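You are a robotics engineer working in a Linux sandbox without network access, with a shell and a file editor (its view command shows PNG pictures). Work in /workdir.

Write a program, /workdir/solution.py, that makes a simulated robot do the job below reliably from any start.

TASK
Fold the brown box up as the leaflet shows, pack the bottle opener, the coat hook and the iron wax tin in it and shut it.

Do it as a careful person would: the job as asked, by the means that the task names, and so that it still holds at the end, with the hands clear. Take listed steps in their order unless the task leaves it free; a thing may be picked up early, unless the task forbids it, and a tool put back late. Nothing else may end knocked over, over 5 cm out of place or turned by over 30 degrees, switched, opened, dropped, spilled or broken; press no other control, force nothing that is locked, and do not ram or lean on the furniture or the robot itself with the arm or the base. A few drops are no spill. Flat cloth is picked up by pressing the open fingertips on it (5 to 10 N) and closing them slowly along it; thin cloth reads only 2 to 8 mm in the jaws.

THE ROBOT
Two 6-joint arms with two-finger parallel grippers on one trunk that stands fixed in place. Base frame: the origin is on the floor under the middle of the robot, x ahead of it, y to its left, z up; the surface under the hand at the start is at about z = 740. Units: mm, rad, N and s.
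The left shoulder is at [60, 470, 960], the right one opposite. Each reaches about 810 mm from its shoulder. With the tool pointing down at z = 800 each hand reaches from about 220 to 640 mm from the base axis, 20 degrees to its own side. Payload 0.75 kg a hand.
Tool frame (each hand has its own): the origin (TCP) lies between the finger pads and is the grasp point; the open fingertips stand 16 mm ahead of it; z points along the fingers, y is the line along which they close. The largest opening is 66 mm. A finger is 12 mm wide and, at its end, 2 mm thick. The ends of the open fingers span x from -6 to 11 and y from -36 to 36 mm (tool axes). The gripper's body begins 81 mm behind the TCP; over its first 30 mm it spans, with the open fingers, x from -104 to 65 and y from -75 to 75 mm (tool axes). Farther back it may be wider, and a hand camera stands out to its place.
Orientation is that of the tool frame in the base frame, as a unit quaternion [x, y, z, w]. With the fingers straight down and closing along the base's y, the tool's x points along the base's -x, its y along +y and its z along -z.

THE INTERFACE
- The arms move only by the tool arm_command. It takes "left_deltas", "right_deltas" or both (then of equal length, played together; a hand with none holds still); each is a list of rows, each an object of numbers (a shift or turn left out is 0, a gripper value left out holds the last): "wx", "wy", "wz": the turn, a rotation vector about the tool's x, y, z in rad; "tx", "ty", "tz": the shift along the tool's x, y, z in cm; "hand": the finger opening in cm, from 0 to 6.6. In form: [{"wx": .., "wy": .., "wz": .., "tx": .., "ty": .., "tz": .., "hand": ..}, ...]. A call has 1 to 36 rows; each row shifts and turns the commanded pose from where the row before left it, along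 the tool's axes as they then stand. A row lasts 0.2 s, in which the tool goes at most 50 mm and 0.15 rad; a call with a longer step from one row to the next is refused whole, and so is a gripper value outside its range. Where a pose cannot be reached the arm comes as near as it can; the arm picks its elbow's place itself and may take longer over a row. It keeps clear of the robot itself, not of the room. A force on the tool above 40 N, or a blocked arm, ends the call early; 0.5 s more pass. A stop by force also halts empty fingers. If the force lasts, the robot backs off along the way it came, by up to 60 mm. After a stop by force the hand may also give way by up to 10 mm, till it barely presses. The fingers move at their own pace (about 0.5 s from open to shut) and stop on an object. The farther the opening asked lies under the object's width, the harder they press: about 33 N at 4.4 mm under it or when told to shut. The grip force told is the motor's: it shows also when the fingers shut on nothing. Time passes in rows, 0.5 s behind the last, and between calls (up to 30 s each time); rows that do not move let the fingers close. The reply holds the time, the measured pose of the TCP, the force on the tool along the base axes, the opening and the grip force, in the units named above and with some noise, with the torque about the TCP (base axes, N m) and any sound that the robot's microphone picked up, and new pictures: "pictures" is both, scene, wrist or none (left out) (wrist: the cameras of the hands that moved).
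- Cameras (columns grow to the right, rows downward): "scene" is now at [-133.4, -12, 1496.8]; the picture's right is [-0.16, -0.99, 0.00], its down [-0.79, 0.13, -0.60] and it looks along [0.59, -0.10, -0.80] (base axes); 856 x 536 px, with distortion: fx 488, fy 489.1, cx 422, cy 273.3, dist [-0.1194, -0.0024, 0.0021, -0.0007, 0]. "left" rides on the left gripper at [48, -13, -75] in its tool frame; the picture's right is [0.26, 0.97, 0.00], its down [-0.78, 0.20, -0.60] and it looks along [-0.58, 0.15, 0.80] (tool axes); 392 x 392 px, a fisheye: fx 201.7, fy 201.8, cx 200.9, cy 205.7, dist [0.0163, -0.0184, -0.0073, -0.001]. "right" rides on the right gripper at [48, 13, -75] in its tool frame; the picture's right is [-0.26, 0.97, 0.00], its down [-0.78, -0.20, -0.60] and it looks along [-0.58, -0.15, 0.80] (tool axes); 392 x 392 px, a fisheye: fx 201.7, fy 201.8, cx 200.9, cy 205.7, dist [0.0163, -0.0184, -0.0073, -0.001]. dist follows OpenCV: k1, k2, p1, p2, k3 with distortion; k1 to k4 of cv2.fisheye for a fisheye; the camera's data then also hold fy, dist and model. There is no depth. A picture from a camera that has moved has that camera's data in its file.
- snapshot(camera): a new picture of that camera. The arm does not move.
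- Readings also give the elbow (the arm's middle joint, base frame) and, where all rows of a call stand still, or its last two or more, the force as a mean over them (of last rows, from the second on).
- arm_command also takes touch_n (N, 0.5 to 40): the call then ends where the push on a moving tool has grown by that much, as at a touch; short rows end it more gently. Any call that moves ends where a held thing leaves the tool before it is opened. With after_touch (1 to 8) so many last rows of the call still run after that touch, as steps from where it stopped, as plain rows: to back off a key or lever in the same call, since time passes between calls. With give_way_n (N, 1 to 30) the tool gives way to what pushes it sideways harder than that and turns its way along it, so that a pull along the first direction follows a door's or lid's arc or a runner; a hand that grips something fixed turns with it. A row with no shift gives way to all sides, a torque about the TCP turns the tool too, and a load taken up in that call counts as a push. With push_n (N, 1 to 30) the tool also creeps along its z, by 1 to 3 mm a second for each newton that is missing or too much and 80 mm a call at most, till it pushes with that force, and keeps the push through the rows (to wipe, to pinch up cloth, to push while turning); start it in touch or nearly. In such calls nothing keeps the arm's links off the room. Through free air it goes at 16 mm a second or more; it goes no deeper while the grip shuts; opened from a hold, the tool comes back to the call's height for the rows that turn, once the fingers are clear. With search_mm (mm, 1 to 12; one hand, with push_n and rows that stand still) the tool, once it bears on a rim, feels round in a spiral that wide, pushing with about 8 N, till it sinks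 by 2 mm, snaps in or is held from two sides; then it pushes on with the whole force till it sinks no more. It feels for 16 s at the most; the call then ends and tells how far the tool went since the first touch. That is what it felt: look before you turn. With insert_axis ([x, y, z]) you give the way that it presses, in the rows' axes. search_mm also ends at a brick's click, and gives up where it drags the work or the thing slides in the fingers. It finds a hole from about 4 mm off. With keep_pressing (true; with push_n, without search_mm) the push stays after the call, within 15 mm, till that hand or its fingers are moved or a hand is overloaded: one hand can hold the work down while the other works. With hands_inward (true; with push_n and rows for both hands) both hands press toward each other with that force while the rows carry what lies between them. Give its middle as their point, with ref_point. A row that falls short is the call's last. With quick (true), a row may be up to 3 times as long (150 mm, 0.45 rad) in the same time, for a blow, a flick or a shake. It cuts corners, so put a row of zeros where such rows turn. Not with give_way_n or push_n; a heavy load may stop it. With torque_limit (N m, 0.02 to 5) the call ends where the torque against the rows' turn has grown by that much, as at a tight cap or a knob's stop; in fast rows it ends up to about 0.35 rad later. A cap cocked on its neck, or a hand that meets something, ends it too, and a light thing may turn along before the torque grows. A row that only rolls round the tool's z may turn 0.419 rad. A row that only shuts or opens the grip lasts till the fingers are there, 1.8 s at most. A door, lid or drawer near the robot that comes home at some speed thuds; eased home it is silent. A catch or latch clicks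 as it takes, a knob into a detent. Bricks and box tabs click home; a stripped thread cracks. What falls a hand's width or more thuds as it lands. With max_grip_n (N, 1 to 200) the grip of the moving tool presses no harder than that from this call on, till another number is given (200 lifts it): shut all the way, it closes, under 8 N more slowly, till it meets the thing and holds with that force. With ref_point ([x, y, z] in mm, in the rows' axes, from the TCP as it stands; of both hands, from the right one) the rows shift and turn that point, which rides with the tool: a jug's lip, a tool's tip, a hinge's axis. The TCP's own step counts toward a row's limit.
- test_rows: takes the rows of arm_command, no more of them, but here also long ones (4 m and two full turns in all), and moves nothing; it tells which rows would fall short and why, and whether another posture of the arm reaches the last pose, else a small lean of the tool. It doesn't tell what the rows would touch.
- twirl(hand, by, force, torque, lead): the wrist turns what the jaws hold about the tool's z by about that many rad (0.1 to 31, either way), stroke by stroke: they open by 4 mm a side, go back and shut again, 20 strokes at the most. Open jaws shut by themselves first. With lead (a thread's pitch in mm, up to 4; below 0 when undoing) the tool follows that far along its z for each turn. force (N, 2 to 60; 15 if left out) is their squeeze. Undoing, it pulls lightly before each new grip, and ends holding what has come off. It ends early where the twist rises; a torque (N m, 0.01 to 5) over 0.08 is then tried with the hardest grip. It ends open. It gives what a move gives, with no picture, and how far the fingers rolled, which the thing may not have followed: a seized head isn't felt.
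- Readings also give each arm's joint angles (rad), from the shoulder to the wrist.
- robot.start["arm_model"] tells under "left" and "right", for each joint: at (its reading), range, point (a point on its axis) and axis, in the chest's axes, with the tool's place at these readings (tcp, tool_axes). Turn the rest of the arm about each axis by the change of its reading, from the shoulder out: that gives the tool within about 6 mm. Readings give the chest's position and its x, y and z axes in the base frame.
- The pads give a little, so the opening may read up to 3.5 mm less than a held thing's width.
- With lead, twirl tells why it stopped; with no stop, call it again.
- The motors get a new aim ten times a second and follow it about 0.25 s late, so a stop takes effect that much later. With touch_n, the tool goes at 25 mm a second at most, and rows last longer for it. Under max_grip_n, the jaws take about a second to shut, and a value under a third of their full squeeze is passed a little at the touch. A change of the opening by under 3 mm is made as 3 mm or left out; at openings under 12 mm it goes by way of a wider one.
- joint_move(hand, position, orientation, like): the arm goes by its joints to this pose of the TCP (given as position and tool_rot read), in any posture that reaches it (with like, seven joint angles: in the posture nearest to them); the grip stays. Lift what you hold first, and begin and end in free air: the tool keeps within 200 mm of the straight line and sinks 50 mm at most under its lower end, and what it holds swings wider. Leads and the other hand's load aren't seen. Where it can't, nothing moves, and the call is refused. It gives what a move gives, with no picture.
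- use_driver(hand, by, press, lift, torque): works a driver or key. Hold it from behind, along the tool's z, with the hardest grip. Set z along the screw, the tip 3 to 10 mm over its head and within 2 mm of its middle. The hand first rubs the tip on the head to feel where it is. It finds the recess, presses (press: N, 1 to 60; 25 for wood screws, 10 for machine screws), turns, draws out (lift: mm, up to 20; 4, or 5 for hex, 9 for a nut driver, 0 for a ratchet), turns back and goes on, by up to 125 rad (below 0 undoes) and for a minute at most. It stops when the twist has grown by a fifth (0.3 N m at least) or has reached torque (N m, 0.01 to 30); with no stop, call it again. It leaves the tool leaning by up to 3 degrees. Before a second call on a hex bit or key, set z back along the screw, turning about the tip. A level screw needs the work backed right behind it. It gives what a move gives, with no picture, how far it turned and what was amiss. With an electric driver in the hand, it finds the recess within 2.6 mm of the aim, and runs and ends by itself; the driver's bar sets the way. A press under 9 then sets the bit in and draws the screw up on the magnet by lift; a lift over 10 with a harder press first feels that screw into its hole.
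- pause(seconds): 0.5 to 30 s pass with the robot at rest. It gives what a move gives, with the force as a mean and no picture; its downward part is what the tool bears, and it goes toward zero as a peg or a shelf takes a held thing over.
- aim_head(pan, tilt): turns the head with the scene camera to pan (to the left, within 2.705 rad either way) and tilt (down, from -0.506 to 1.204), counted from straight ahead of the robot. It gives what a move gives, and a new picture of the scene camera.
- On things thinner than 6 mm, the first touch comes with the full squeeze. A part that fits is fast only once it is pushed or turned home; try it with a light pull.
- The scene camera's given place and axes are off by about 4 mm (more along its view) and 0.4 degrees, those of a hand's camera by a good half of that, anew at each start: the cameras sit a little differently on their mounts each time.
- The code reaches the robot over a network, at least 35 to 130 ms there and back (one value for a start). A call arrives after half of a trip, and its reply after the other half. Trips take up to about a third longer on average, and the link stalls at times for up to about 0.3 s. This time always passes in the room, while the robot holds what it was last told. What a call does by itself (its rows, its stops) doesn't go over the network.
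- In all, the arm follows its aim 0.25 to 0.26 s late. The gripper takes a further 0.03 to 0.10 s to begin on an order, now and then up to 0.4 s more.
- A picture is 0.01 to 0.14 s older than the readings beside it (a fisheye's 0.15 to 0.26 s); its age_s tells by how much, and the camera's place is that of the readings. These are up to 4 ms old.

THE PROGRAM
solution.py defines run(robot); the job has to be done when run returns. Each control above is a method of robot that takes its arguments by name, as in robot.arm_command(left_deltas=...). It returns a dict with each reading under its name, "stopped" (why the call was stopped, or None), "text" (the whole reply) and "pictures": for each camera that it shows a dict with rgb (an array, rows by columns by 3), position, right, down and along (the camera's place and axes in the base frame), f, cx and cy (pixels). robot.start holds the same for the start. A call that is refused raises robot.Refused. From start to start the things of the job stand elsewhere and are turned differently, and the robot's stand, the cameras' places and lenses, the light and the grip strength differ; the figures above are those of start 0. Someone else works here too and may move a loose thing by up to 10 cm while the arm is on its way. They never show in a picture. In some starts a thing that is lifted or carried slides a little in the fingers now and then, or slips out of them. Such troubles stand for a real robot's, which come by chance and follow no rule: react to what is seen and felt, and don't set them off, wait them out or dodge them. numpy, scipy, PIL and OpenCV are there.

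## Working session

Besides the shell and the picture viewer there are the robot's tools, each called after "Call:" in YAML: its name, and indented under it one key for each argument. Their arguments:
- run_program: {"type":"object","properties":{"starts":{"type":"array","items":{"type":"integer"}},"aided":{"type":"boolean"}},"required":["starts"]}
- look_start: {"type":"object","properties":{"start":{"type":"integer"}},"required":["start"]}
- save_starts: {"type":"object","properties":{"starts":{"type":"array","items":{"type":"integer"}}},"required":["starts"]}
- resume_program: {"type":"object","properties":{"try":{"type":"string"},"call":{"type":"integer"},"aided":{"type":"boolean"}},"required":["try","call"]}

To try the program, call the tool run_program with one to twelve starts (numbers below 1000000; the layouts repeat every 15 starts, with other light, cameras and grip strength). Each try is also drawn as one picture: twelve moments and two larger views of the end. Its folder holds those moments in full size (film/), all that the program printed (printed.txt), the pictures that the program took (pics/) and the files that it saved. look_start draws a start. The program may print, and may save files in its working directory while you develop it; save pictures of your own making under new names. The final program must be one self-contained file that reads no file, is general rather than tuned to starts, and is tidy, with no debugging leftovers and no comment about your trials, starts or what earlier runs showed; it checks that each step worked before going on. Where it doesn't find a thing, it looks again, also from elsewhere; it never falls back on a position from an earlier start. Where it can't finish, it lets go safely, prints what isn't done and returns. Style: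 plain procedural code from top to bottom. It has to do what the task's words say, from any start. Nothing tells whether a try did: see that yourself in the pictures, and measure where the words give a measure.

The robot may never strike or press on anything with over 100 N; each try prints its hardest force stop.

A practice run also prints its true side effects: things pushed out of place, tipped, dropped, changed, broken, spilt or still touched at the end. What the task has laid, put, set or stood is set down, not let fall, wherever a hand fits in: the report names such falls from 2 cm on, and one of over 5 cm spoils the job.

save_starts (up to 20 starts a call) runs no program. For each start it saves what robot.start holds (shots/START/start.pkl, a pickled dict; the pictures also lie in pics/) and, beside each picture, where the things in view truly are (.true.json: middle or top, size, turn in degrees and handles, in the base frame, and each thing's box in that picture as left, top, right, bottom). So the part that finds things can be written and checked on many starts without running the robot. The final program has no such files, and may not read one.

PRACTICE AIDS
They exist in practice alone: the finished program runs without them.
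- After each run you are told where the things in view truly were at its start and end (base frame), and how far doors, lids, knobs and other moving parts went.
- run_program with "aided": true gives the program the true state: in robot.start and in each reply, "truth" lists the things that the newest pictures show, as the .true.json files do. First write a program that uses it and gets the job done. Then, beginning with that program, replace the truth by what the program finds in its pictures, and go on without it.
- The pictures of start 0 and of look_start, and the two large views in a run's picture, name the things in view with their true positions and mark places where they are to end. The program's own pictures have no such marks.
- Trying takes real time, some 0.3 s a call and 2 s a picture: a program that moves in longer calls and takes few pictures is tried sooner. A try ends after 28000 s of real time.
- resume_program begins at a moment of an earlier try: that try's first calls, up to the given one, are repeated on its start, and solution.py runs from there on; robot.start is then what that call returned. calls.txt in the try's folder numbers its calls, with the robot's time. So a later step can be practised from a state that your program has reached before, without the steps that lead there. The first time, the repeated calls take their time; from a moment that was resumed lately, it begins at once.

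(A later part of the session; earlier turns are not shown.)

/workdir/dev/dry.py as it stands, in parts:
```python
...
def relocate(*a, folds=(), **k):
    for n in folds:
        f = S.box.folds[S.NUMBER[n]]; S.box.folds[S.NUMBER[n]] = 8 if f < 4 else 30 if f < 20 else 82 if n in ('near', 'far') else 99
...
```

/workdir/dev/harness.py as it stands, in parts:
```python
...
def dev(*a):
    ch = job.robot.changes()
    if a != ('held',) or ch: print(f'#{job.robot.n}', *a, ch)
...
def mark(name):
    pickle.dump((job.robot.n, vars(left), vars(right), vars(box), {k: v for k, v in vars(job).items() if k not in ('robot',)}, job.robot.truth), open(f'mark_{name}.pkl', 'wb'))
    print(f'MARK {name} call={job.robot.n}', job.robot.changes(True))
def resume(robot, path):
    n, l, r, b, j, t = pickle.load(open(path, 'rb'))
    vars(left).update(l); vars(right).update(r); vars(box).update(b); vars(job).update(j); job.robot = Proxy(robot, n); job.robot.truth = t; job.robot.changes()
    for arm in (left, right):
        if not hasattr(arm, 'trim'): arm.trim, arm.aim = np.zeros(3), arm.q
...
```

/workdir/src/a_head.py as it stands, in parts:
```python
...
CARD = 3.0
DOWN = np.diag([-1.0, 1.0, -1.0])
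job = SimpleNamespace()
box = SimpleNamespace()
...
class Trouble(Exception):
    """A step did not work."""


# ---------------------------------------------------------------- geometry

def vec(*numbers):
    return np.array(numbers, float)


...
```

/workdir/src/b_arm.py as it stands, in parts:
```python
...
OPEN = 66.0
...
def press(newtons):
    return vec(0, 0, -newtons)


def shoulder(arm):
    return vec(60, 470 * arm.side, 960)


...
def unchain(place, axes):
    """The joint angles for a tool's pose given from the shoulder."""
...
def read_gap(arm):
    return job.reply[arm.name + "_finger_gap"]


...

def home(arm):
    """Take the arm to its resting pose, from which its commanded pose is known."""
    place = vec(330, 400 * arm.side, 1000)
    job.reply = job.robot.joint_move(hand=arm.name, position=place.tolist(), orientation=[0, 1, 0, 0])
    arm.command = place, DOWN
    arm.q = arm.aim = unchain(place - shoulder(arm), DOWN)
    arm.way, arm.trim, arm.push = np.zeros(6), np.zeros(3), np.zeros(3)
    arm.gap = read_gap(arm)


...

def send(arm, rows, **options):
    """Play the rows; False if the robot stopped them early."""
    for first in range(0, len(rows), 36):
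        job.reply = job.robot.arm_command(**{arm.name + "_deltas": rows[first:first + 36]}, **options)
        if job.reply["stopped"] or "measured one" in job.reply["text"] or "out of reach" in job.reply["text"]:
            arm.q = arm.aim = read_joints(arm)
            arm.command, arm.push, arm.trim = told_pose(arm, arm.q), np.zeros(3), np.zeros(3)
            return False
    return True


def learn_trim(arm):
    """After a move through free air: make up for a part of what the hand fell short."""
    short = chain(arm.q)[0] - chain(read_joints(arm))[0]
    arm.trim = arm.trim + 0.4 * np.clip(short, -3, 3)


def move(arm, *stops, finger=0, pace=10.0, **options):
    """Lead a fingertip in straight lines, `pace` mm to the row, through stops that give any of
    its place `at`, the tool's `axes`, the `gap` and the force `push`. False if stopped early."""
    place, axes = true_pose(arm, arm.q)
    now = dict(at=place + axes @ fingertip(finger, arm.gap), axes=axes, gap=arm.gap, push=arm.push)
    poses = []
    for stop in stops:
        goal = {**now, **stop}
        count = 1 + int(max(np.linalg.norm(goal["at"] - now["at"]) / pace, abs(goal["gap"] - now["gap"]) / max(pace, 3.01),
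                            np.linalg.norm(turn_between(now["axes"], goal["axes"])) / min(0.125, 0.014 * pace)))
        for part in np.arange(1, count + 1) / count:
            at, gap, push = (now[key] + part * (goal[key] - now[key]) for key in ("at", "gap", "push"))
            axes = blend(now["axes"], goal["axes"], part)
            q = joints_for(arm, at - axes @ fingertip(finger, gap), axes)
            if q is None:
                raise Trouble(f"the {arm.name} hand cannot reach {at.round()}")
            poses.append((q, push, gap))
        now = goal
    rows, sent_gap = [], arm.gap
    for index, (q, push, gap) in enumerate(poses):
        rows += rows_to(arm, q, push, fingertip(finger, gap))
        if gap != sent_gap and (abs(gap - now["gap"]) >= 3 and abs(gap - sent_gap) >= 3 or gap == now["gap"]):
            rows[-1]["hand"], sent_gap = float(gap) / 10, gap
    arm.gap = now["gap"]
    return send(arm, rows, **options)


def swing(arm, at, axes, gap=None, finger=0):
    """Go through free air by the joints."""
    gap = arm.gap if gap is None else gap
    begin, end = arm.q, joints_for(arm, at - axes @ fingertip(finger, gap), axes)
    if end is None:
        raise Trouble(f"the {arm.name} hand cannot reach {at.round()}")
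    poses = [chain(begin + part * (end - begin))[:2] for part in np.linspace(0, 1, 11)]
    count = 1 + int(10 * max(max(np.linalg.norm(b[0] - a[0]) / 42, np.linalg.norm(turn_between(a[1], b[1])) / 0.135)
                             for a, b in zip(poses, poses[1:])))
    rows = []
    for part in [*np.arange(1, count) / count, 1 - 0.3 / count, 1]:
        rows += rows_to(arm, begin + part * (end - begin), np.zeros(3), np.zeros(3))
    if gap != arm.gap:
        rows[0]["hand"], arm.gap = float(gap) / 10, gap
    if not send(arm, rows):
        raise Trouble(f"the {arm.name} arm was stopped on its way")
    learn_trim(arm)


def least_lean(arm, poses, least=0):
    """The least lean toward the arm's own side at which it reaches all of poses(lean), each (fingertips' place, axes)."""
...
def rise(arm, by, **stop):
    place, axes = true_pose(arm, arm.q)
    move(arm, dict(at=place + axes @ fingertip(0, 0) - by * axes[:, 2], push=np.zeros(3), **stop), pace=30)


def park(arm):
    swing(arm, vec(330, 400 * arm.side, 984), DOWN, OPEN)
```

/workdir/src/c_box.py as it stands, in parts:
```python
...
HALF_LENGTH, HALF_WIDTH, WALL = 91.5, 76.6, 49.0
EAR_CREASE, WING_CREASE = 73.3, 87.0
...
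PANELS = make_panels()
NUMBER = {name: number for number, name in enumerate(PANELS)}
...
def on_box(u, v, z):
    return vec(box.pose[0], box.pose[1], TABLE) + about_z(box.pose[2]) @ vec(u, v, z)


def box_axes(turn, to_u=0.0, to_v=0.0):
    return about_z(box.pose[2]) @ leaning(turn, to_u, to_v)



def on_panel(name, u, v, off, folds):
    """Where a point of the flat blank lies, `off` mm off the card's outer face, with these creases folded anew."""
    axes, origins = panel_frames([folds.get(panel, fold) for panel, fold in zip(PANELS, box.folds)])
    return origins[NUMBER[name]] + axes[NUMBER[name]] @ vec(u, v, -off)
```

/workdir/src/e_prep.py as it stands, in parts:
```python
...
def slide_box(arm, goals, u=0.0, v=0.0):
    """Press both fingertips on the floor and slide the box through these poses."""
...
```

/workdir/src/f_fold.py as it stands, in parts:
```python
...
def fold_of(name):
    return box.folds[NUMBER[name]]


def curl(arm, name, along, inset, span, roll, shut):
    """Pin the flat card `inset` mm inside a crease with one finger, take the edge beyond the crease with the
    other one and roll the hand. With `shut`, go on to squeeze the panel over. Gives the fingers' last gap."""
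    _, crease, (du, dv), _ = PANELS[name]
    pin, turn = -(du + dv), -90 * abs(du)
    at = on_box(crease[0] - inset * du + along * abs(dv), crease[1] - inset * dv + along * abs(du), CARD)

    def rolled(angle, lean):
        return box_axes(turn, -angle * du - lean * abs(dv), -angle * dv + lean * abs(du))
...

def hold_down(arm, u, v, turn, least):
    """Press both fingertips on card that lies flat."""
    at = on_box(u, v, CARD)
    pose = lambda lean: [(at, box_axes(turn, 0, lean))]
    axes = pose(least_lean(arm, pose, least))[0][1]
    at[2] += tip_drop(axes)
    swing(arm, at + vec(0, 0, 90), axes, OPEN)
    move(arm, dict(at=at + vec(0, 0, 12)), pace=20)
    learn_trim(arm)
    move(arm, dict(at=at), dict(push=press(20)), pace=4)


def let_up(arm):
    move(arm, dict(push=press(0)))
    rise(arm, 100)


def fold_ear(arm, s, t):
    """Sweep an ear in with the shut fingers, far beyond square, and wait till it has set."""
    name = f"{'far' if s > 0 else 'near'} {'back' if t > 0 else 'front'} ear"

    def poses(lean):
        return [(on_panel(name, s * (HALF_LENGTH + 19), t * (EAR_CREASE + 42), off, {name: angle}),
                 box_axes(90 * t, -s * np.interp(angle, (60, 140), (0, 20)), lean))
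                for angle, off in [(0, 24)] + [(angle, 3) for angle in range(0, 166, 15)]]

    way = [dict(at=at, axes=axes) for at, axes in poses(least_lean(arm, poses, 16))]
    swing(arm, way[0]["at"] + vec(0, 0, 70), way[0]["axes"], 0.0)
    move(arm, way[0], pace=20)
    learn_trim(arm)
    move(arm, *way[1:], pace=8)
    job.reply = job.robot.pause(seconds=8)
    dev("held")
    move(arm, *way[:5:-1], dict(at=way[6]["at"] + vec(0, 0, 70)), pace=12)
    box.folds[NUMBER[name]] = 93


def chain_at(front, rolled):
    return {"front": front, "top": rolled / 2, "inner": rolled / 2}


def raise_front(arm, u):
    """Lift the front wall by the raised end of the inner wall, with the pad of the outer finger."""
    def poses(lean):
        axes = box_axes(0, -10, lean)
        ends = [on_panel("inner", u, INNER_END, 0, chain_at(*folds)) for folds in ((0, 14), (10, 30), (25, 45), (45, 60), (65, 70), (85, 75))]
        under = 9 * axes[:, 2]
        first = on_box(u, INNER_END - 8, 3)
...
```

```bash
cd /workdir && cat dev/harness.py dev/x.py dev/mk.sh dev/dry.py dev/off.py dev/mont.py; ls runs | tail -15; nproc
```

```text
# ---------------------------------------------------------------- DEV
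import pickle, copy, traceback
np.set_printoptions(precision=1, suppress=True, linewidth=220)
SHORT = {'left side': 'near', 'right side': 'far', 'left front ear': 'nfe', 'left back ear': 'nbe', 'right front ear': 'ffe', 'right back ear': 'fbe',
         'front wall': 'front', 'wall top': 'top', 'inner wall': 'inner', 'back wall': 'back', 'lid': 'lid', 'left lid wing': 'nw', 'right lid wing': 'fw', 'lid flap': 'flap'}
class Proxy:
    def __init__(s, robot, n): s.r = robot; s.n = n; s.start = robot.start; s.Refused = robot.Refused; s.truth = {}; s.shown = {}; s.loud = True
    def __getattr__(s, name):
        def call(**kw):
            r = getattr(s.r, name)(**kw); s.n += 1
            T = r.get('truth', []); T = T['things'] if isinstance(T, dict) else T
            for t in T: s.truth[t['name']] = t
            if name == 'arm_command' and DEV.always and not DEV.quiet:
                arm = left if 'left_deltas' in kw else right; old = job.reply; job.reply = r
                a, b = true_pose(arm, arm.q), true_pose(arm, read_joints(arm)); job.reply = old
                tip = lambda P: P[0] + P[1] @ fingertip(0, 0)
                B = about_z(box.pose[2]).T if hasattr(box, 'pose') else np.eye(3); o = on_box(0, 0, 0) if hasattr(box, 'pose') else 0
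                extra = [l for l in r['text'].split('\n') if not l.startswith(('left_', 'right_', 'time', 'chest', 'head', 'left joints', 'right joints', 'stops so far'))]
                f = lambda x: ' '.join('%.0f' % y for y in x); g = lambda x: ' '.join('%.1f' % y for y in x)
                ch = s.changes()
                if ch or extra or DEV.all: print(f" {s.n}{arm.name[0]} [{f(B @ (tip(a) - o))}] e[{f(B @ (tip(b) - tip(a)))}] F{r[arm.name + '_contact_force'][2]:.0f} g{r[arm.name + '_finger_gap']:.1f}/{r[arm.name + '_gripper_force']:.0f}", ch, *extra)
            return r
        return call
    def changes(s, every=False):
        out = []
        for n, t in sorted(s.truth.items()):
            if n == 'brown box': k, v, x = 'box', np.array([*t['centre'], t['yaw'], t['tilt']]), f"{t['centre'][0]:.0f},{t['centre'][1]:.0f},{t['centre'][2] - 741:.0f}/{t['yaw']:.0f}/{t['tilt']}"
            elif n[10:] in SHORT: k, v, x = SHORT[n[10:]], np.array([t['now']]), '%.1f' % t['now']
            else: continue
            if np.abs(v - s.shown.get(k, 0)).max() > 0.7 or every and np.abs(v).max() > 0.7: out.append(f'{k}={x}'); s.shown[k] = v
        return ' '.join(out)
DEV = SimpleNamespace(all=False, quiet=False, always=True, kept=[])
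def dev(*a):
    ch = job.robot.changes()
    if a != ('held',) or ch: print(f'#{job.robot.n}', *a, ch)
def keep(name, data):
    def slim(x):
        if isinstance(x, SimpleNamespace) and hasattr(x, 'tone'):
            return SimpleNamespace(**{k: (v.astype(np.uint8) if k == 'rgb' else v.name if k == 'arm' and v else v) for k, v in vars(x).items() if k not in ('tone', 'bright', 'card', 'table')})
        if isinstance(x, (list, tuple)): return [slim(y) for y in x]
        return x
    pickle.dump(dict(data=slim(data), left=left.error, right=right.error, scene=job.scene_error, truth=job.robot.truth), open(f'{job.robot.n:04d}_{name}.pkl', 'wb'))
def mark(name):
    pickle.dump((job.robot.n, vars(left), vars(right), vars(box), {k: v for k, v in vars(job).items() if k not in ('robot',)}, job.robot.truth), open(f'mark_{name}.pkl', 'wb'))
    print(f'MARK {name} call={job.robot.n}', job.robot.changes(True))
def resume(robot, path):
    n, l, r, b, j, t = pickle.load(open(path, 'rb'))
    vars(left).update(l); vars(right).update(r); vars(box).update(b); vars(job).update(j); job.robot = Proxy(robot, n); job.robot.truth = t; job.robot.changes()
    for arm in (left, right):
        if not hasattr(arm, 'trim'): arm.trim, arm.aim = np.zeros(3), arm.q
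def begin(robot):
    job.robot, job.reply, job.scene_error, box.folds = Proxy(robot, 0), robot.start, np.zeros(6), np.zeros(len(PANELS))
    for arm in (left, right):
        arm.error = np.zeros(len(ERROR_SPREAD))
def snap(*names):
    for n in names: job.robot.snapshot(camera=n)
def run(robot):
    resume(robot, '/workdir/runs/020_start0/mark_placed.pkl')
    fold_over('far', 10, 48.5, 74)
    fold_over('near', 10, 48.5, 74); mark('sides')
    park(left)
    hold_down(right, 0, -105, -90, 16)
    fold_ear(left, 1, 1); fold_ear(left, -1, 1)
    let_up(right); relocate(left, right); park(right); mark('backears')
    hold_down(left, 0, 105, 90, 12)
    fold_ear(right, 1, -1); fold_ear(right, -1, -1)
    let_up(left); relocate(left, right); park(right); mark('ears')
cd /workdir && cat src/[a-y]_*.py dev/harness.py ${1:-dev/x.py} > solution.py && python3 -m py_compile solution.py
"""Dry run of solution.py: kinematics and clearances only.  python3 dev/dry.py [-v]"""
import sys, runpy, pickle, numpy as np
from scipy.spatial import cKDTree
from scipy.spatial.transform import Rotation
import types
S = types.ModuleType('S'); exec(compile(open('/workdir/solution.py').read(), 'solution.py', 'exec'), S.__dict__)
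def brick(x, y, z, step=8):
    g = [np.linspace(a, b, max(2, int((b - a) / step) + 1)) for a, b in (x, y, z)]
    P = np.stack(np.meshgrid(*g, indexing='ij'), -1).reshape(-1, 3)
    return P[np.any((P == P.min(0)) | (P == P.max(0)), 1)]
def hand_points(arm, gap):
    parts = {}
    for f in (-1, 1):
        pts = []
        for z in np.linspace(16, -76, 24):
            d = 16 - z; w = min(5.5 + d * 0.33, 28); c = 2.5 * max(0, 1 - d / 68)
            for x in np.linspace(c - w, c + w, 2 + int(w / 3)):
                for y in np.linspace(0.114 * d, min(2 + 0.424 * d, 34), 2 + int(d / 20)):
                    pts.append((x, f * (gap / 2 + y), z))
        parts['finger%+d' % f] = np.array(pts)
    parts['rail'] = brick((-22, 22), (-75, 75), (-103, -76))
    parts['d405'] = np.vstack([brick((-115, -55), (-23, 23), (-140, -95)), brick((-60, -20), (-20, 20), (-125, -100))])
    parts['eye'] = brick((48, 70), (-13 * arm.side - 11, -13 * arm.side + 11), (-92, -70))
    parts['wrist'] = brick((-28, 28), (-28, 28), (-215, -103), 14)
    return parts
def world(arm, q, gap):
    p, R = S.true_pose(arm, q)
    out = {k: p + v @ R.T for k, v in hand_points(arm, gap).items()}
    _, _, J, _ = S.chain(q); J = J + S.shoulder(arm)
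    ring = brick((-25, 25), (-25, 25), (-25, 25), 25)
    out['forearm'] = np.vstack([J[2] + t * (J[3] - J[2]) + ring for t in np.linspace(0, 1, 8)])
    return out
def panel_clear(P, skip=()):
    import cv2
    axes, org = S.panel_frames(S.box.folds); best = {}
    for i, (name, (*_, outline)) in enumerate(S.PANELS.items()):
        L = (P - org[i]) @ axes[i]; o = np.array(outline)
        d = np.linalg.norm(np.maximum(0, np.maximum(np.r_[o.min(0), 0] - L, L - np.r_[o.max(0), 3])), axis=1)
        best[name] = d.min()
    return best
class Refused(Exception): pass
class Fake:
    Refused = Refused; start = {}
    def __init__(s): s.pose = {}; s.gap = {}; s.q = {}; s.n = 0
    def reply(s):
        r = dict(time=0, stopped=None, text='', pictures={})
        for arm in (S.left, S.right):
            p, R = S.told_pose(arm, arm.q)
            r.update({arm.name + '_position': p, arm.name + '_tool_rot': Rotation.from_matrix(R).as_quat(), arm.name + '_finger_gap': arm.gap,
                      arm.name + '_contact_force': np.zeros(3), arm.name + '_gripper_force': 10.0})
        return r
    def __getattr__(s, name): return lambda **k: s.reply()
FAKE = Fake(); LOG = []
old_rows_to, old_send = S.rows_to, S.send
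def rows_to(arm, q, *a):
    LOG.append((arm, q)); return old_rows_to(arm, q, *a)
def send(arm, rows, **o):
    worst = {}
    def note(k, d):
        worst[k] = min(worst.get(k, 1e9), d)
    for a, q in LOG[::-2]:
        other = S.right if a is S.left else S.left
        W, O = world(a, q, a.gap), world(other, other.q, other.gap)
        tree = cKDTree(np.vstack(list(O.values()))); names = np.concatenate([[k] * len(v) for k, v in O.items()])
        for k, P in W.items():
            d, i = tree.query(P); j = d.argmin()
            if d[j] < 30: note(f'{k}~other.{names[i[j]]}', d[j])
            d = np.linalg.norm(np.maximum(0, P[:, [0, 2]] - [168, 833]), axis=1).min()
            if d < 25 and k != 'forearm': note(f'{k}~stand', d)
            if not k.startswith('finger'):
                if P[:, 2].min() - 740 < 20: note(f'{k}~table', P[:, 2].min() - 740)
                for n, d in panel_clear(P).items():
                    if d < 10: note(f'{k}~{n}', d)
    LOG.clear(); S.job.reply = FAKE.reply(); FAKE.n += 1
    if worst:
        import traceback
        fr = [f for f in traceback.extract_stack() if f.filename == 'solution.py' and f.name not in ('move', 'swing', 'rise')][-1]
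        msg = f'{arm.name} {fr.name}:{fr.lineno} ' + ' '.join(f'{k}={v:.0f}' for k, v in sorted(worst.items(), key=lambda x: x[1])[:4])
        if msg != getattr(send, 'last', ''): print(msg)
        send.last = msg
    return True
S.rows_to, S.send = rows_to, send
def relocate(*a, folds=(), **k):
    for n in folds:
        f = S.box.folds[S.NUMBER[n]]; S.box.folds[S.NUMBER[n]] = 8 if f < 4 else 30 if f < 20 else 82 if n in ('near', 'far') else 99
S.relocate = relocate
S.look = lambda *a, **k: []
S.dev = S.keep = S.mark = S.snap = lambda *a, **k: None
S.DEV.dry = True
if __name__ == '__main__':
    try: S.run(FAKE); print('dry ok', FAKE.n, 'calls')
    except S.Trouble as e:
        import traceback
        print('TROUBLE', e, [f'{f.name}:{f.lineno}' for f in traceback.extract_tb(e.__traceback__)][1:-1])
"""Offline helpers: S = the program as a module."""
import types, pickle, numpy as np, cv2, glob, json
S = types.ModuleType('S'); exec(compile(open('/workdir/solution.py').read(), 'solution.py', 'exec'), S.__dict__)
S.job.scene_error = np.zeros(6); S.box.folds = np.zeros(len(S.PANELS))
for a in (S.left, S.right): a.error = np.zeros(len(S.ERROR_SPREAD))
def start_view(i, cam='scene'):
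    st = pickle.load(open(f'/workdir/shots/{i}/start.pkl', 'rb')); S.job.reply = st
    return S.make_view(st['pictures'][cam], getattr(S, cam) if cam != 'scene' else None)
def truth(i):
    t = json.load(open(glob.glob(f'/workdir/shots/{i}/pics/*scene.true.json')[0])); T = t['things'] if isinstance(t, dict) else t
    return {x['name']: x for x in T}
def fat(v):
    """A kept view made whole again."""
    pic = dict(rgb=v.rgb, position=v.place, right=v.axes[:, 0], down=v.axes[:, 1], along=v.axes[:, 2], f=v.focal[0], fy=v.focal[1], cx=v.middle[0], cy=v.middle[1], dist=v.lens)
    blur = cv2.GaussianBlur; cv2.GaussianBlur = lambda x, *a: x
    try: w = S.make_view(pic)
    finally: cv2.GaussianBlur = blur
    w.arm, w.q = getattr(S, v.arm) if v.arm else None, v.q
    return w
def kept(path):
    k = pickle.load(open(path, 'rb')); S.left.error, S.right.error, S.job.scene_error = k['left'].copy(), k['right'].copy(), k['scene'].copy()
    def go(x):
        if hasattr(x, 'lens'): return fat(x)
        return [go(y) for y in x] if isinstance(x, (list, tuple)) else x
    return go(k['data']), k['truth']
import sys,glob,os
from PIL import Image, ImageDraw
# usage: mont.py out cols scale files...   (hand pictures are turned upright)
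out,cols,sc=sys.argv[1],int(sys.argv[2]),float(sys.argv[3])
ims=[]
for f in sys.argv[4:]:
    crop=None
    if ':' in f:
        f,c=f.split(':'); crop=tuple(map(int,c.split(',')))
    im=Image.open(f).convert('RGB')
    if crop: im=im.crop(crop)
    if f.endswith(('left.png','right.png')): im=im.rotate(180)
    im=im.resize((int(im.width*sc),int(im.height*sc)),Image.LANCZOS)
    ImageDraw.Draw(im).text((3,3),os.path.basename(f)[:-4],fill=(255,255,0))
    ims.append(im)
w=max(i.width for i in ims);h=max(i.height for i in ims)
W=Image.new('RGB',(w*cols,h*((len(ims)+cols-1)//cols)))
for j,im in enumerate(ims): W.paste(im,((j%cols)*w,(j//cols)*h))
W.save(out)
018_start0
018_start3
018_start8
019_start8
020_start0
021_start0
022_start0
023_start0
023_start7
024_start0
025_start0
026_start0
027_start0
028_start0
029_start0
2
```

View /workdir/start0/pics/000_scene.png

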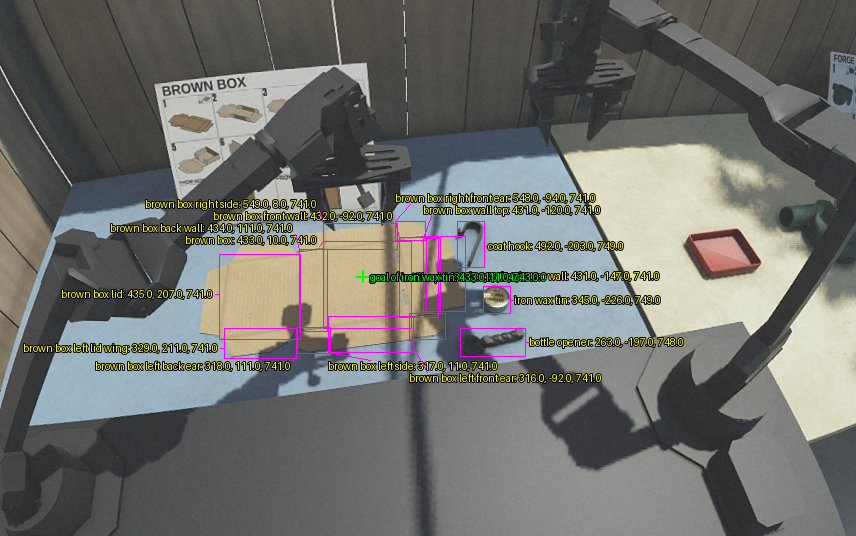

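```bash
cd /workdir && head -150 runs/029_start0/printed.txt | cut -c1-170; ls runs/029_start0 runs/029_start0/film | head -50
```

```text
 95l [113 10 1] e[1 -0 -0] F24 g66.1/0 box=384,101,0/-1/0
 96l [113 10 1] e[-1 -1 -0] F23 g60.2/12 box=385,101,0/-1/0
 98l [107 10 17] e[-8 1 -6] F6 g34.7/0 box=386,101,0/0/0
 100l [113 10 8] e[1 2 -1] F1 g66.1/0 box=383,101,0/-1/0
#104 seen 429 [385.4  99.2  -0.5] far:-0.3 
 108l [113 10 1] e[-0 -0 0] F25 g59.4/13 box=384,101,0/-1/0
 110l [106 10 17] e[-7 2 -6] F9 g35.0/0 box=385,101,0/-1/0
 112l [113 10 8] e[0 2 -0] F0 g66.1/0 box=381,101,1/-1/0
#116 seen 436 [383.4  98.9  -0.9] far:-0.1 
 119l [113 10 1] e[3 -1 0] F20 g66.1/0 box=381,101,0/-1/0
 120l [113 10 1] e[1 -1 0] F22 g58.0/4 box=382,101,0/-1/0
 122l [105 10 16] e[-8 2 -5] F7 g34.2/0 box=380,100,0/1/0 far=3.6
 124l [113 10 8] e[1 2 1] F2 g65.8/0 box=377,99,0/0/0
#128 seen 420 [379.5  97.7   0.6] far:3.1 
 131l [113 10 1] e[2 -1 -0] F22 g66.1/2 box=377,100,0/0/0
 132l [113 10 1] e[0 -1 -0] F23 g58.8/9 box=379,99,0/0/0
 134l [106 10 17] e[-1 2 -1] F10 g54.6/6 box=375,97,0/3/0 far=37.7
 136l [113 10 8] e[0 1 0] F2 g66.1/0 box=372,97,1/3/0 far=14.9
#140 seen 427 [375.3  95.5   3.1] far:14.2 
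 143l [112 10 1] e[0 1 0] F23 g65.5/0 box=372,97,0/3/0
 144l [112 10 1] e[-1 1 -0] F25 g58.0/9 box=375,97,0/3/0
 146l [106 10 14] e[0 2 -1] F11 g54.0/6 box=373,96,0/4/0 far=44.2
 147l [99 10 21] e[1 3 -1] F21 g48.7/5 box=371,95,0/5/0 far=66.9
 148l [94 10 17] e[7 3 3] F22 g46.8/10 far=65.8
#149 held box=367,95,0/6/0 far=62.2
 150l [113 10 8] e[1 3 -1] F2 g66.1/0 box=363,93,0/6/0 far=35.1
#154 seen 369 [365.3  91.7   5.9] far:35.0 
 157l [107 10 1] e[-0 -0 -0] F22 g65.5/0 box=363,94,0/6/0
 158l [107 10 1] e[-3 -1 0] F25 g55.2/6 box=365,94,0/6/0
 160l [100 10 13] e[-3 1 -2] F10 g41.2/3 far=75.2
 161l [89 10 17] e[3 2 -0] F20 g38.6/0 box=364,94,0/6/0 far=95.7
 162l [85 10 13] e[2 2 -0] F21 g25.8/0 far=112.2
 163l [80 10 9] e[3 1 0] F24 g14.8/0 far=125.2
 164l [76 10 5] e[6 1 3] F24 g8.4/10 fbe=-3.7 ffe=-3.7 far=138.1
#165 held box=363,94,0/6/0 fbe=-11.7 ffe=-11.6 far=141.6
 166l [107 10 8] e[1 2 -1] F2 g66.1/0 box=360,93,1/5/0 fbe=-1.0 ffe=-1.0 far=83.4
#170 seen 308 [362.3  91.8   5.8] far:84.9 
 173l [-113 10 1] e[1 -1 6] F6 g66.1/0  left hand out of reach, approached as far as the arm can: row 4 (row 4: the arm would meet the robot's body; short by 22.0 mm and 
 178l [-113 10 8] e[-2 -2 3] F-3 g66.1/0 box=362,93,1/6/0
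#182 seen 363 [364.5  91.7   5.9] near:1.4 
 185l [-113 10 1] e[-1 -2 6] F6 g66.1/0  left hand out of reach, approached as far as the arm can: row 3 (row 3: the arm would meet the robot's body; short by 21.0 mm and
 190l [-113 10 8] e[3 -0 1] F-2 g65.8/0 box=365,93,0/5/0
#194 seen 363 [367.4  91.9   5.8] near:1.5 
 197l [-113 10 1] e[3 0 6] F6 g65.8/0  left hand out of reach, approached as far as the arm can: row 4 (row 4: the arm would meet the robot's body; short by 22.0 mm and 0
 202l [-113 10 8] e[-4 -4 2] F-3 g66.1/0 box=367,94,0/5/0
#206 seen 363 [369.1  92.2   5.6] near:1.2 
 209l [-113 10 1] e[-2 -4 5] F13 g66.1/0  left hand out of reach, approached as far as the arm can: row 3 (row 3: the arm would meet the robot's body; short by 21.0 mm an
 212l [-95 10 11] e[2 0 1] F4 g34.7/0 box=369,94,0/6/0
 214l [-113 10 8] e[4 1 -1] F-3 g66.1/0 box=374,96,1/5/0
#218 seen 410 [376.5  94.4   5.7] near:1.6 
 221l [-113 10 1] e[1 3 -0] F21 g65.8/0 box=374,96,0/5/0 left hand out of reach, approached as far as the arm can: row 4 (row 4: the arm would meet the robot's body; shor
 222l [-112 13 1] e[-0 -0 -0] F21 g59.1/9 box=371,95,0/5/0
 224l [-106 10 17] e[-1 -1 -4] F4 g37.8/0 box=371,92,0/5/0 near=12.4
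 226l [-113 10 8] e[-5 -2 -5] F-2 g66.1/0 box=377,91,0/5/0 far=82.7
#230 seen 335 [379.3  89.5   5.7] near:10.3 
 234l [-113 10 1] e[0 -0 0] F29 g56.3/0 box=377,90,0/5/0
 236l [-105 10 13] e[-4 0 -1] F29 g50.4/5 near=39.2
 237l [-98 10 20] e[-4 -0 -1] F35 g47.9/6 near=61.2
 238l [-94 10 16] e[-8 -1 3] F3 g43.7/5 box=382,90,0/5/0 near=57.8 stopped in row 1 (left hand): the force on the tool passed its limit at 41 N (the readings are from aft
 239l [-93 10 14] e[3 -4 10] F2 g37.2/4 box=396,85,2/4/1
 240l [-91 10 12] e[2 -5 12] F5 g33.0/7 box=398,84,0/4/0 near=61.0
 241l [-89 10 11] e[1 -5 14] F8 g31.4/9 near=61.9
 243l [-113 10 8] e[3 -5 11] F-3 g65.5/0 box=401,84,0/4/0 near=32.6
#247 seen 318 [403.4  83.1   4.1] near:30.8 
 251l [-108 10 1] e[-1 3 0] F12 g54.0/2 box=398,84,0/4/0
 252l [-108 10 1] e[-0 3 0] F12 g48.7/7 box=396,85,0/3/0
 253l [-98 10 12] e[-5 3 -2] F15 g41.2/5 box=397,84,0/3/0 near=65.1
 254l [-91 10 17] e[-4 2 -2] F22 g35.6/0 box=400,82,0/3/0 near=89.9
 255l [-85 10 12] e[-4 1 -1] F23 g22.7/0 near=107.1
 256l [-81 10 8] e[-3 1 -0] F24 g11.2/0 box=402,82,0/3/0 near=120.7
#257 held box=403,81,0/3/0
 258l [-109 10 8] e[0 -4 9] F-3 g66.1/0 box=420,82,1/4/0 near=68.3
#262 seen 294 [422.8  80.9   4.7] near:68.0 
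 266l [-87 10 1] e[-1 2 0] F15 g52.4/3 box=416,82,0/4/0
 267l [-87 10 1] e[-4 2 0] F17 g59.4/0 box=417,82,0/4/0
 268l [-82 10 14] e[-6 3 -1] F17 g57.7/0 near=73.6
 269l [-75 10 23] e[-5 2 -2] F24 g56.3/0 box=420,80,0/4/0 near=87.6
 270l [-72 10 19] e[-3 1 -2] F24 g44.2/0 near=103.8
 271l [-67 10 15] e[-4 1 -1] F24 g33.3/0 near=116.5
 272l [-63 10 11] e[-3 1 -0] F25 g23.5/0 box=421,80,0/4/0 near=133.1
 273l [-60 10 8] e[-3 -0 2] F26 g19.3/10 box=423,79,0/4/0 nbe=-16.3 nfe=-16.3 near=142.6
 274l [-58 10 7] e[-4 -0 3] F28 g18.5/9 nbe=-21.1 nfe=-21.2 near=144.3
#275 held box=424,78,0/3/0 nbe=-37.7 nfe=-37.7 near=149.2
 276l [-87 10 8] e[-1 -3 8] F-2 g65.8/0 box=434,78,0/4/0 nbe=-15.4 nfe=-15.4 near=88.3
#280 seen 285 [436.5  76.9   4.5] near:93.3 
MARK sides call=280 box=434,78,0/4/0 nbe=-15.4 nfe=-15.4 near=88.3 fbe=-0.9 ffe=-0.9 far=82.3
 284r [-0 -105 5] e[-0 -2 -1] F23 g65.5/0 box=434,78,1/4/0
 287l [78 34 22] e[5 2 9] F4 g0.0/0 box=434,77,0/4/0 fbe=1.3 far=123.3 top=1.1
#288 held far=122.0
 289l [54 89 94] e[1 2 4] F-2 g0.0/0 box=431,78,1/5/0 fbe=2.4 far=83.5
 291l [-116 115 22] e[1 -1 1] F3 g0.0/0 nbe=-9.0
 292l [-75 34 20] e[47 57 1] F-0 g0.0/0 box=464,51,5/-3/3 back=-13.0 front=2.2 nbe=23.0 near=122.9 lid=10.0 stopped in row 22 (left hand): the force on the tool passed it
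#293 held box=466,49,4/-4/3 back=-9.1 nbe=14.7 near=126.0 lid=5.6
 294l [-51 89 88] e[-7 -8 -1] F-14 g0.0/1 box=444,42,36/-2/14 back=-1.7 inner=3.6 nbe=5.3 near=110.6 lid=-1.0 top=6.2
 295r [-0 -105 5] e[18 -0 28] F0 g66.1/0 box=451,47,41/0/16 nbe=6.1 near=106.7 top=4.6
 296r [-0 -133 101] e[23 -10 39] F-1 g66.1/0 box=451,47,42/0/16 top=3.6
#300 seen 40 [440.8  76.3   4.4] box=451,46,42/0/16 near=105.9
 301r [-147 -466 244] e[3 -10 17] F1 g66.1/0 box=452,46,43/0/16 near=105.2 flap=0.8
MARK backears call=301 box=452,46,43/0/16 back=-1.7 front=2.2 inner=3.3 nbe=5.6 nfe=-15.4 near=105.2 lid=-1.0 flap=0.8 fbe=2.5 ffe=-1.3 far=83.2 top=3.6
 302l [-0 105 94] e[-1 -5 9] F1 g65.8/0 box=536,68,49/-3/16 nbe=4.2 near=110.9
 303l [-0 105 16] e[9 -3 15] F5 g66.1/0 box=531,53,30/-13/16 back=2.5 nbe=-7.7 near=137.6 lid=5.3 fw=1.1
 304l [-0 105 4] e[11 -2 15] F22 g66.1/0 box=530,52,29/-14/18 nbe=-8.4 near=139.0 lid=8.6 fw=2.4 far=82.1
Traceback (most recent call last):
  File "solution.py", line 796, in run
    fold_ear(right, 1, -1); fold_ear(right, -1, -1)
    ~~~~~~~~^^^^^^^^^^^^^^
  File "solution.py", line 694, in fold_ear
    way = [dict(at=at, axes=axes) for at, axes in poses(least_lean(arm, poses, 16))]
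                                                        ~~~~~~~~~~^^^^^^^^^^^^^^^^
  File "solution.py", line 279, in least_lean
    raise Trouble(f"the box is out of the {arm.name} hand's reach")
<run_path>.Trouble: the box is out of the right hand's reach
runs/029_start0:
0104_seen.pkl
0116_seen.pkl
0128_seen.pkl
0140_seen.pkl
0154_seen.pkl
0170_seen.pkl
0182_seen.pkl
0194_seen.pkl
0206_seen.pkl
0218_seen.pkl
0230_seen.pkl
0247_seen.pkl
0262_seen.pkl
0280_seen.pkl
0300_seen.pkl
calls.txt
film
film.png
mark_backears.pkl
mark_sides.pkl
pics
printed.txt
solution.py

runs/029_start0/film:
00_124s.png
01_145s.png
02_171s.png
03_204s.png
04_237s.png
05_270s.png
06_295s.png
07_328s.png
08_365s.png
09_432s.png
10_493s.png
11_529s.png
```

```bash
cd /workdir && python3 - <<'EOF'
import re
p='src/a_head.py'; s=open(p).read()
s=s.replace('''    """A step did not work."""
''','''    """A step did not work."""


class Stopped(Trouble):
    """The robot ended a move early."""
''')
open(p,'w').write(s)
p='src/b_arm.py'; s=open(p).read()
s=s.replace('''def home(arm):
    """Take the arm to its resting pose, from which its commanded pose is known."""
    place = vec(330, 400 * arm.side, 1000)
    job.reply = job.robot.joint_move(hand=arm.name, position=place.tolist(), orientation=[0, 1, 0, 0])
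    arm.command = place, DOWN
    arm.q = arm.aim = unchain(place - shoulder(arm), DOWN)
''','''def home(arm):
    """Take the arm to its resting pose, from which its commanded pose is known."""
    place = vec(330, 400 * arm.side, 1000)
    job.reply = job.robot.joint_move(hand=arm.name, position=place.tolist(), orientation=[0, 1, 0, 0])
    arm.command = place, DOWN
    arm.q = arm.aim = unchain(place - shoulder(arm), DOWN)
''')
s=s.replace('''    """Play the rows; False if the robot stopped them early."""
''','')
s=s.replace('''            return False
    return True
''','''            raise Stopped(f"the {arm.name} arm was stopped on its way")
''')
s=s.replace('''the `gap` and the force `push`. False if stopped early."""''','''the `gap` and the force `push`."""''')
s=s.replace("    return send(arm, rows, **options)","    send(arm, rows, **options)")
s=s.replace('''    if not send(arm, rows):
        raise Trouble(f"the {arm.name} arm was stopped on its way")
''','''    send(arm, rows)
''')
s+='''

def attempt(stroke, arm, *details):
    """Make a stroke; if the robot stops it, let go and take the hand away."""
    try:
        return stroke(arm, *details)
    except Stopped:
        dev("STOPPED")
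        arm.gap = read_gap(arm)
        move(arm, dict(gap=min(arm.gap + 12, OPEN)))
        rise(arm, 100)
        home(arm)
'''
open(p,'w').write(s)

p='src/f_fold.py'; s=open(p).read()
a=s.index('def curl('); b=s.index('def hold_down(')
s=s[:a]+'''def curl(arm, name, along, inset, span, roll, last_gap):
    """Pin the flat card `inset` mm inside a crease with one finger, take the edge beyond the crease with the
    other one and roll the hand. With a `last_gap`, go on to squeeze the panel over and let it set."""
    _, crease, (du, dv), _ = PANELS[name]
    pin, turn = -(du + dv), -90 * abs(du)
    at = on_box(crease[0] - inset * du + along * abs(dv), crease[1] - inset * dv + along * abs(du), CARD)

    def rolled(angle, lean):
        return box_axes(turn, -angle * du - lean * abs(dv), -angle * dv + lean * abs(du))

    lean = least_lean(arm, lambda lean: [(at - rolled(angle, lean) @ vec(0, 33 * pin, 0), rolled(angle, lean)) for angle in (-3, roll)])
    at[2] += 5.5 * np.sin(np.radians(abs(lean)))
    swing(arm, at + vec(0, 0, 85), rolled(-3, lean), OPEN, pin)
    move(arm, dict(at=at + vec(0, 0, 8)), finger=pin, pace=20)
    learn_trim(arm)
    move(arm, dict(at=at), dict(push=press(14)), finger=pin, pace=4)
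    send(arm, [dict(hand=(inset + 22) / 10), {}, {}], max_grip_n=8)
    for angle, pace in ((roll / 2, 6), (roll, 6)) if last_gap else ((1, 0.8), (5, 0.8), (12, 3), (roll, 4)):
        arm.gap = read_gap(arm)
        move(arm, dict(at=at, axes=rolled(angle, lean)), finger=pin, pace=pace)
    while last_gap and read_gap(arm) > last_gap + 3:
        before = arm.gap = read_gap(arm)
        move(arm, dict(at=at, gap=max(before - 9, last_gap)), finger=pin, max_grip_n=10)
        if read_gap(arm) > before - 2:
            break
    job.reply = job.robot.pause(seconds=8 if last_gap else 2)
    dev("held")
    gap = arm.gap = read_gap(arm)
    move(arm, dict(at=at, gap=OPEN, push=press(10)), dict(axes=rolled(roll / 2, lean)), dict(at=at + vec(0, 0, 8), push=press(0)), finger=pin, pace=7)
    rise(arm, 90)
    return gap


def fold_over(name, along, length, goal):
    """Curl a panel in strokes till it stays folded by `goal` degrees."""
    for _ in range(9):
        fold = fold_of(name)
        if fold >= goal:
            return
        inset = min(60 - length * np.cos(np.radians(max(fold - 6, 0))), 22)
        attempt(curl, left, name, along, inset, inset + length * np.cos(np.radians(fold)), 24 if fold < 5 else 43, 0 if fold < 5 else 7)
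        relocate(left, folds=[name])
    raise Trouble(f"the {name} panel does not stay folded")


'''+s[b:]
a=s.index('def fold_ear('); b=s.index('def chain_at(')
s=s[:a]+'''def fold_ear(arm, s, t):
    """Take an ear between the fingers, turn it in far beyond square and let it set."""
    side = "far" if s > 0 else "near"
    name = f"{side} {'back' if t > 0 else 'front'} ear"
    first = {(1, 1): -90, (-1, 1): 90, (1, -1): 90, (-1, -1): -90}[s, t]

    def pose(angle, tilt, lean):
        at = on_panel(name, s * (HALF_LENGTH + 28), t * (EAR_CREASE + 40), -CARD / 2, {name: angle, side: tilt})
        return at, box_axes(first + s * t * angle, 0, lean)

    def reached(angle, tilt):
        return dict(zip(("at", "axes"), pose(angle, tilt, least_lean(arm, lambda lean: [pose(angle, tilt, lean)]))))

    begin = reached(fold_of(name), fold_of(side))
    way = [reached(angle, 78) for angle in range(int(fold_of(name)), 156, 15)]
    swing(arm, begin["at"] - 60 * begin["axes"][:, 2], begin["axes"], 30.0)
    move(arm, begin, pace=20)
    learn_trim(arm)
    move(arm, dict(gap=7.0), max_grip_n=10)
    for stop in way:
        move(arm, stop, pace=9)
    job.reply = job.robot.pause(seconds=8)
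    dev("held")
    move(arm, *way[:-6:-1], pace=9)
    move(arm, dict(gap=20.0))
    rise(arm, 60)
    box.folds[NUMBER[name]] = 90


'''+s[b:]
open(p,'w').write(s)
EOF
cat > dev/x.py <<'EOF'
def run(robot):
    resume(robot, '/workdir/runs/020_start0/mark_placed.pkl')
    slide_box(left, [vec(395, 130, 0)]); relocate(left)
    fold_over('near', 10, 48.5, 74)
    fold_over('far', 10, 48.5, 74); mark('sides')
    hold_down(right, -55, -158, -90, 20)
    fold_ear(left, 1, 1); mark('ear1'); fold_ear(left, 1, -1)
    let_up(right); hold_down(right, 55, -158, -90, 20)
    fold_ear(left, -1, 1); fold_ear(left, -1, -1)
    let_up(right); relocate(left, right); park(right); mark('ears')
EOF
sh dev/mk.sh && python3 dev/dry.py
```

```text
left fold_ear:717 eye~other.rail=27
left fold_ear:717 eye~other.rail=25 eye~other.finger+1=29
right hold_down:686 eye~other.rail=2 finger+1~other.rail=19 rail~other.rail=23 wrist~other.rail=26
right hold_down:687 eye~other.rail=9 eye~other.finger-1=25 wrist~other.rail=29
right hold_down:689 eye~other.finger-1=27
left fold_ear:717 d405~other.rail=21
left fold_ear:717 d405~other.wrist=9
left fold_ear:717 d405~other.wrist=10
left fold_ear:717 d405~other.eye=20
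left fold_ear:717 d405~other.eye=21
dry ok 165 calls
```

```bash
cd /workdir && cat > dev/x.py <<'EOF'
def run(robot):
    resume(robot, '/workdir/runs/020_start0/mark_placed.pkl')
    slide_box(left, [vec(395, 130, 0)]); relocate(left)
    fold_over('near', 10, 48.5, 74)
    fold_over('far', 10, 48.5, 74); mark('sides')
    hold_down(right, -45, -168, -90, 30)
    fold_ear(left, 1, -1); mark('ear1'); fold_ear(left, 1, 1)
    let_up(right); hold_down(right, 45, -168, -90, 30)
    fold_ear(left, -1, -1); fold_ear(left, -1, 1)
    let_up(right); relocate(left, right); park(right); mark('ears')
EOF
sh dev/mk.sh && python3 dev/dry.py
```

```text
left fold_ear:717 d405~other.rail=24
left fold_ear:717 d405~other.wrist=24 d405~other.rail=24
left fold_ear:717 d405~other.eye=22 d405~other.wrist=25
left fold_ear:717 d405~other.eye=18
left fold_ear:717 d405~other.eye=19
dry ok 165 calls
```

Call:
resume_program:
  try: "020_start0"
  call: 92
  aided: true

```text
start 0: the program ran to its end; ended at 553 s after 224 calls; force stops 1, the hardest at 40 N; side effects: none; picture: runs/030_start0/film.png
truly, at the start (base frame, mm): brown box middle [433.0, 10.0, 741.0], turned -1.0 degrees; bottle opener middle [263.0, -197.0, 748.0], turned 95.0 degrees; brown box inside top [433.0, 11.0, 743.0], turned -1.0 degrees; coat hook middle [492.0, -203.0, 749.0], turned 150.0 degrees; iron wax tin middle [345.0, -226.0, 749.0], turned 75.0 degrees; brown box left side middle [317.0, 11.0, 741.0], turned to 0.0 degrees (shut 90.0, open 0.0); brown box left front ear middle [316.0, -92.0, 741.0], turned to -0.0 degrees (shut 90.0, open 0.0); brown box left back ear middle [318.0, 111.0, 741.0], turned to 0.0 degrees (shut 90.0, open 0.0); brown box front wall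 middle [432.0, -92.0, 741.0], turned to -0.0 degrees (shut 90.0, open 0.0); brown box back wall middle [434.0, 111.0, 741.0], turned to -0.0 degrees (shut 90.0, open 0.0); brown box wall top middle [431.0, -120.0, 741.0], turned to -0.0 degrees (shut 90.0, open 0.0); brown box inner wall middle [431.0, -147.0, 741.0], turned to -0.0 degrees (shut 90.0, open 0.0); brown box right side middle [549.0, 8.0, 741.0], turned to 0.0 degrees (shut 90.0, open 0.0); brown box left lid wing middle [329.0, 211.0, 741.0], turned to 0.0 degrees (shut 90.0, open 0.0); brown box right front ear middle [548.0, -94.0, 741.0], turned to -0.0 degrees (shut 90.0, open 0.0); brown box lid middle [435.0, 207.0, 741.0], turned to 0.0 degrees (shut 90.0, open 0.0)
truly, at the end (base frame, mm): brown box middle [365.0, 116.0, 742.0], turned 7.0 degrees; bottle opener middle [263.0, -197.0, 748.0], turned 95.0 degrees; brown box inside top [365.0, 117.0, 743.0], turned 7.0 degrees; coat hook middle [492.0, -203.0, 749.0], turned 150.0 degrees; iron wax tin middle [345.0, -226.0, 749.0], turned 75.0 degrees; brown box left back ear middle [287.0, 181.0, 771.0], turned to 88.2 degrees (shut 90.0, open 0.0); brown box left side middle [269.0, 104.0, 766.0], turned to 77.5 degrees (shut 90.0, open 0.0); brown box back wall middle [353.0, 216.0, 742.0], turned to -0.1 degrees (shut 90.0, open 0.0); brown box right back ear middle [427.0, 197.0, 772.0], turned to 88.8 degrees (shut 90.0, open 0.0); brown box left front ear middle [306.0, 32.0, 772.0], turned to 84.6 degrees (shut 90.0, open 0.0); brown box lid middle [342.0, 311.0, 741.0], turned to 0.0 degrees (shut 90.0, open 0.0); brown box left lid wing middle [236.0, 302.0, 742.0], turned to 0.3 degrees (shut 90.0, open 0.0); brown box right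 side middle [462.0, 127.0, 765.0], turned to 74.7 degrees (shut 90.0, open 0.0); brown box right front ear middle [443.0, 49.0, 773.0], turned to 86.2 degrees (shut 90.0, open 0.0); brown box front wall middle [377.0, 15.0, 742.0], turned to 0.0 degrees (shut 90.0, open 0.0); brown box right lid wing middle [446.0, 327.0, 742.0], turned to 0.1 degrees (shut 90.0, open 0.0)
truly, parts that move: brown box left side turns from 90 (shut) to 0 (open) degrees: 0 at the start, 0 to 140.7 on the way, 77.5 at the end; brown box left front ear turns from 90 (shut) to 0 (open) degrees: -0 at the start, -12.9 to 143.1 on the way, 84.6 at the end; brown box left back ear turns from 90 (shut) to 0 (open) degrees: 0 at the start, -12.9 to 148.8 on the way, 88.2 at the end; brown box front wall turns from 90 (shut) to 0 (open) degrees: -0 at the start, -0.8 to 0.7 on the way, 0 at the end; brown box back wall turns from 90 (shut) to 0 (open) degrees: -0 at the start, -1.1 to 0.2 on the way, -0.1 at the end; brown box wall top turns from 90 (shut) to 0 (open) degrees: -0 at the start, -0.2 to 0.1 on the way, -0 at the end; brown box inner wall turns from 90 (shut) to 0 (open) degrees: -0 at the start, -0.1 to 0.4 on the way, 0 at the end; brown box right side turns from 90 (shut) to 0 (open) degrees: 0 at the start, 0 to 135.6 on the way, 74.7 at the end
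.3 far=73.9
 253l [96 113 29] e[-0 1 -1] F1 g8.1/0 fbe=3.2 far=75.1
 254l [97 113 29] e[-1 0 -1] F1 g8.1/0 fbe=0.8
 255l [87 112 31] e[0 0 -0] F-2 g8.1/0 fbe=9.6 far=79.3
 256l [78 108 33] e[2 2 -0] F-2 g8.1/1 box=364,113,2/7/1 front=0.1 fbe=17.7 far=84.4
 257l [70 102 35] e[2 3 -0] F-2 g8.1/0 box=364,114,2/7/1 back=-0.9 fbe=32.2
 258l [63 93 36] e[1 2 0] F-2 g8.1/1 box=364,113,2/7/1 fbe=50.8 far=83.6
 259l [60 84 37] e[1 1 -0] F1 g8.1/0 fbe=69.3 far=82.5
 260l [58 73 37] e[1 1 -0] F1 g8.1/1 box=364,113,1/7/0 fbe=86.5
 261l [60 63 37] e[1 2 -1] F1 g8.1/0 back=-0.0 fbe=103.3 far=81.4
 262l [63 53 36] e[0 2 -0] F2 g8.1/0 fbe=118.9
 263l [70 45 35] e[0 2 -1] F1 g8.1/0 fbe=134.7 far=80.5
 264l [78 39 33] e[-1 1 -1] F1 g8.1/0 fbe=149.1 far=78.6
#265 held fbe=149.9 far=77.5
 266l [58 73 37] e[1 -0 -0] F-2 g8.1/0 fbe=89.3 far=74.7
 269r [-45 -168 6] e[-0 2 0] F1 g66.1/0 box=365,115,1/7/0
 278l [-87 -112 31] e[-1 -1 -1] F1 g8.4/0 nfe=8.2
 279l [-78 -108 33] e[-4 -2 -1] F-3 g8.4/0 nfe=17.0 near=83.7
 280l [-70 -102 35] e[-3 -3 -1] F-3 g8.4/0 nfe=32.0
 281l [-63 -93 36] e[-2 -2 0] F-3 g8.4/1 nfe=47.7
 282l [-60 -84 37] e[-1 -2 0] F-3 g8.4/0 nfe=65.0 near=82.8
 283l [-58 -73 37] e[0 -3 1] F-3 g8.4/0 nfe=79.1
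 284l [-60 -63 37] e[1 -3 1] F-2 g8.4/1 nfe=95.0
 285l [-63 -53 36] e[2 -2 0] F-2 g8.4/1 nfe=111.0 near=82.0
 286l [-70 -45 35] e[3 -2 1] F-2 g8.4/1 nfe=126.4
 287l [-78 -39 33] e[3 -1 1] F-2 g8.4/0 nfe=143.1 near=80.8
#288 held near=78.4
 289l [-58 -73 37] e[1 1 -1] F1 g8.1/0 nfe=84.8 near=76.6
 294l [-95 113 29] e[-0 1 -1] F-4 g11.8/0 nbe=1.2 near=78.0
 296l [-87 112 31] e[-1 1 -1] F2 g7.0/0 nbe=10.0 near=84.0
 297l [-78 108 33] e[-1 2 -2] F1 g7.0/1 back=-0.8 nbe=20.0 near=88.9
 298l [-70 102 35] e[-0 2 -2] F1 g7.0/1 box=365,115,2/7/1 nbe=35.9
 299l [-63 93 36] e[0 2 -1] F1 g7.0/0 nbe=54.1 near=87.2
 300l [-60 84 37] e[0 2 -2] F1 g7.0/0 box=365,115,1/7/1 nbe=71.4 near=85.7
 301l [-58 73 37] e[-0 2 -2] F1 g7.0/0 nbe=87.9 near=84.8
 302l [-60 63 37] e[1 2 -1] F1 g7.0/1 nbe=102.7
 303l [-63 53 36] e[1 1 -1] F1 g7.0/0 box=365,115,1/7/0 nbe=119.6 near=84.0
 304l [-70 45 35] e[2 2 -1] F2 g7.0/0 back=-0.1 nbe=133.4 near=82.8
 305l [-78 39 33] e[2 0 0] F1 g6.7/0 nbe=148.2 near=80.1
 307l [-58 73 37] e[1 -1 -1] F-2 g6.7/0 nbe=91.2 near=77.5
 308l [-58 73 37] e[1 -1 -1] F-0 g19.9/0 nbe=88.2
 310r [45 -168 6] e[1 3 1] F1 g66.1/0 box=365,116,1/7/0
#315 seen 467 [367.4 113.7   7.1] 
MARK ears call=316 box=365,116,1/7/0 nbe=88.2 nfe=84.6 near=77.5 fbe=88.8 ffe=86.2 far=74.7
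```

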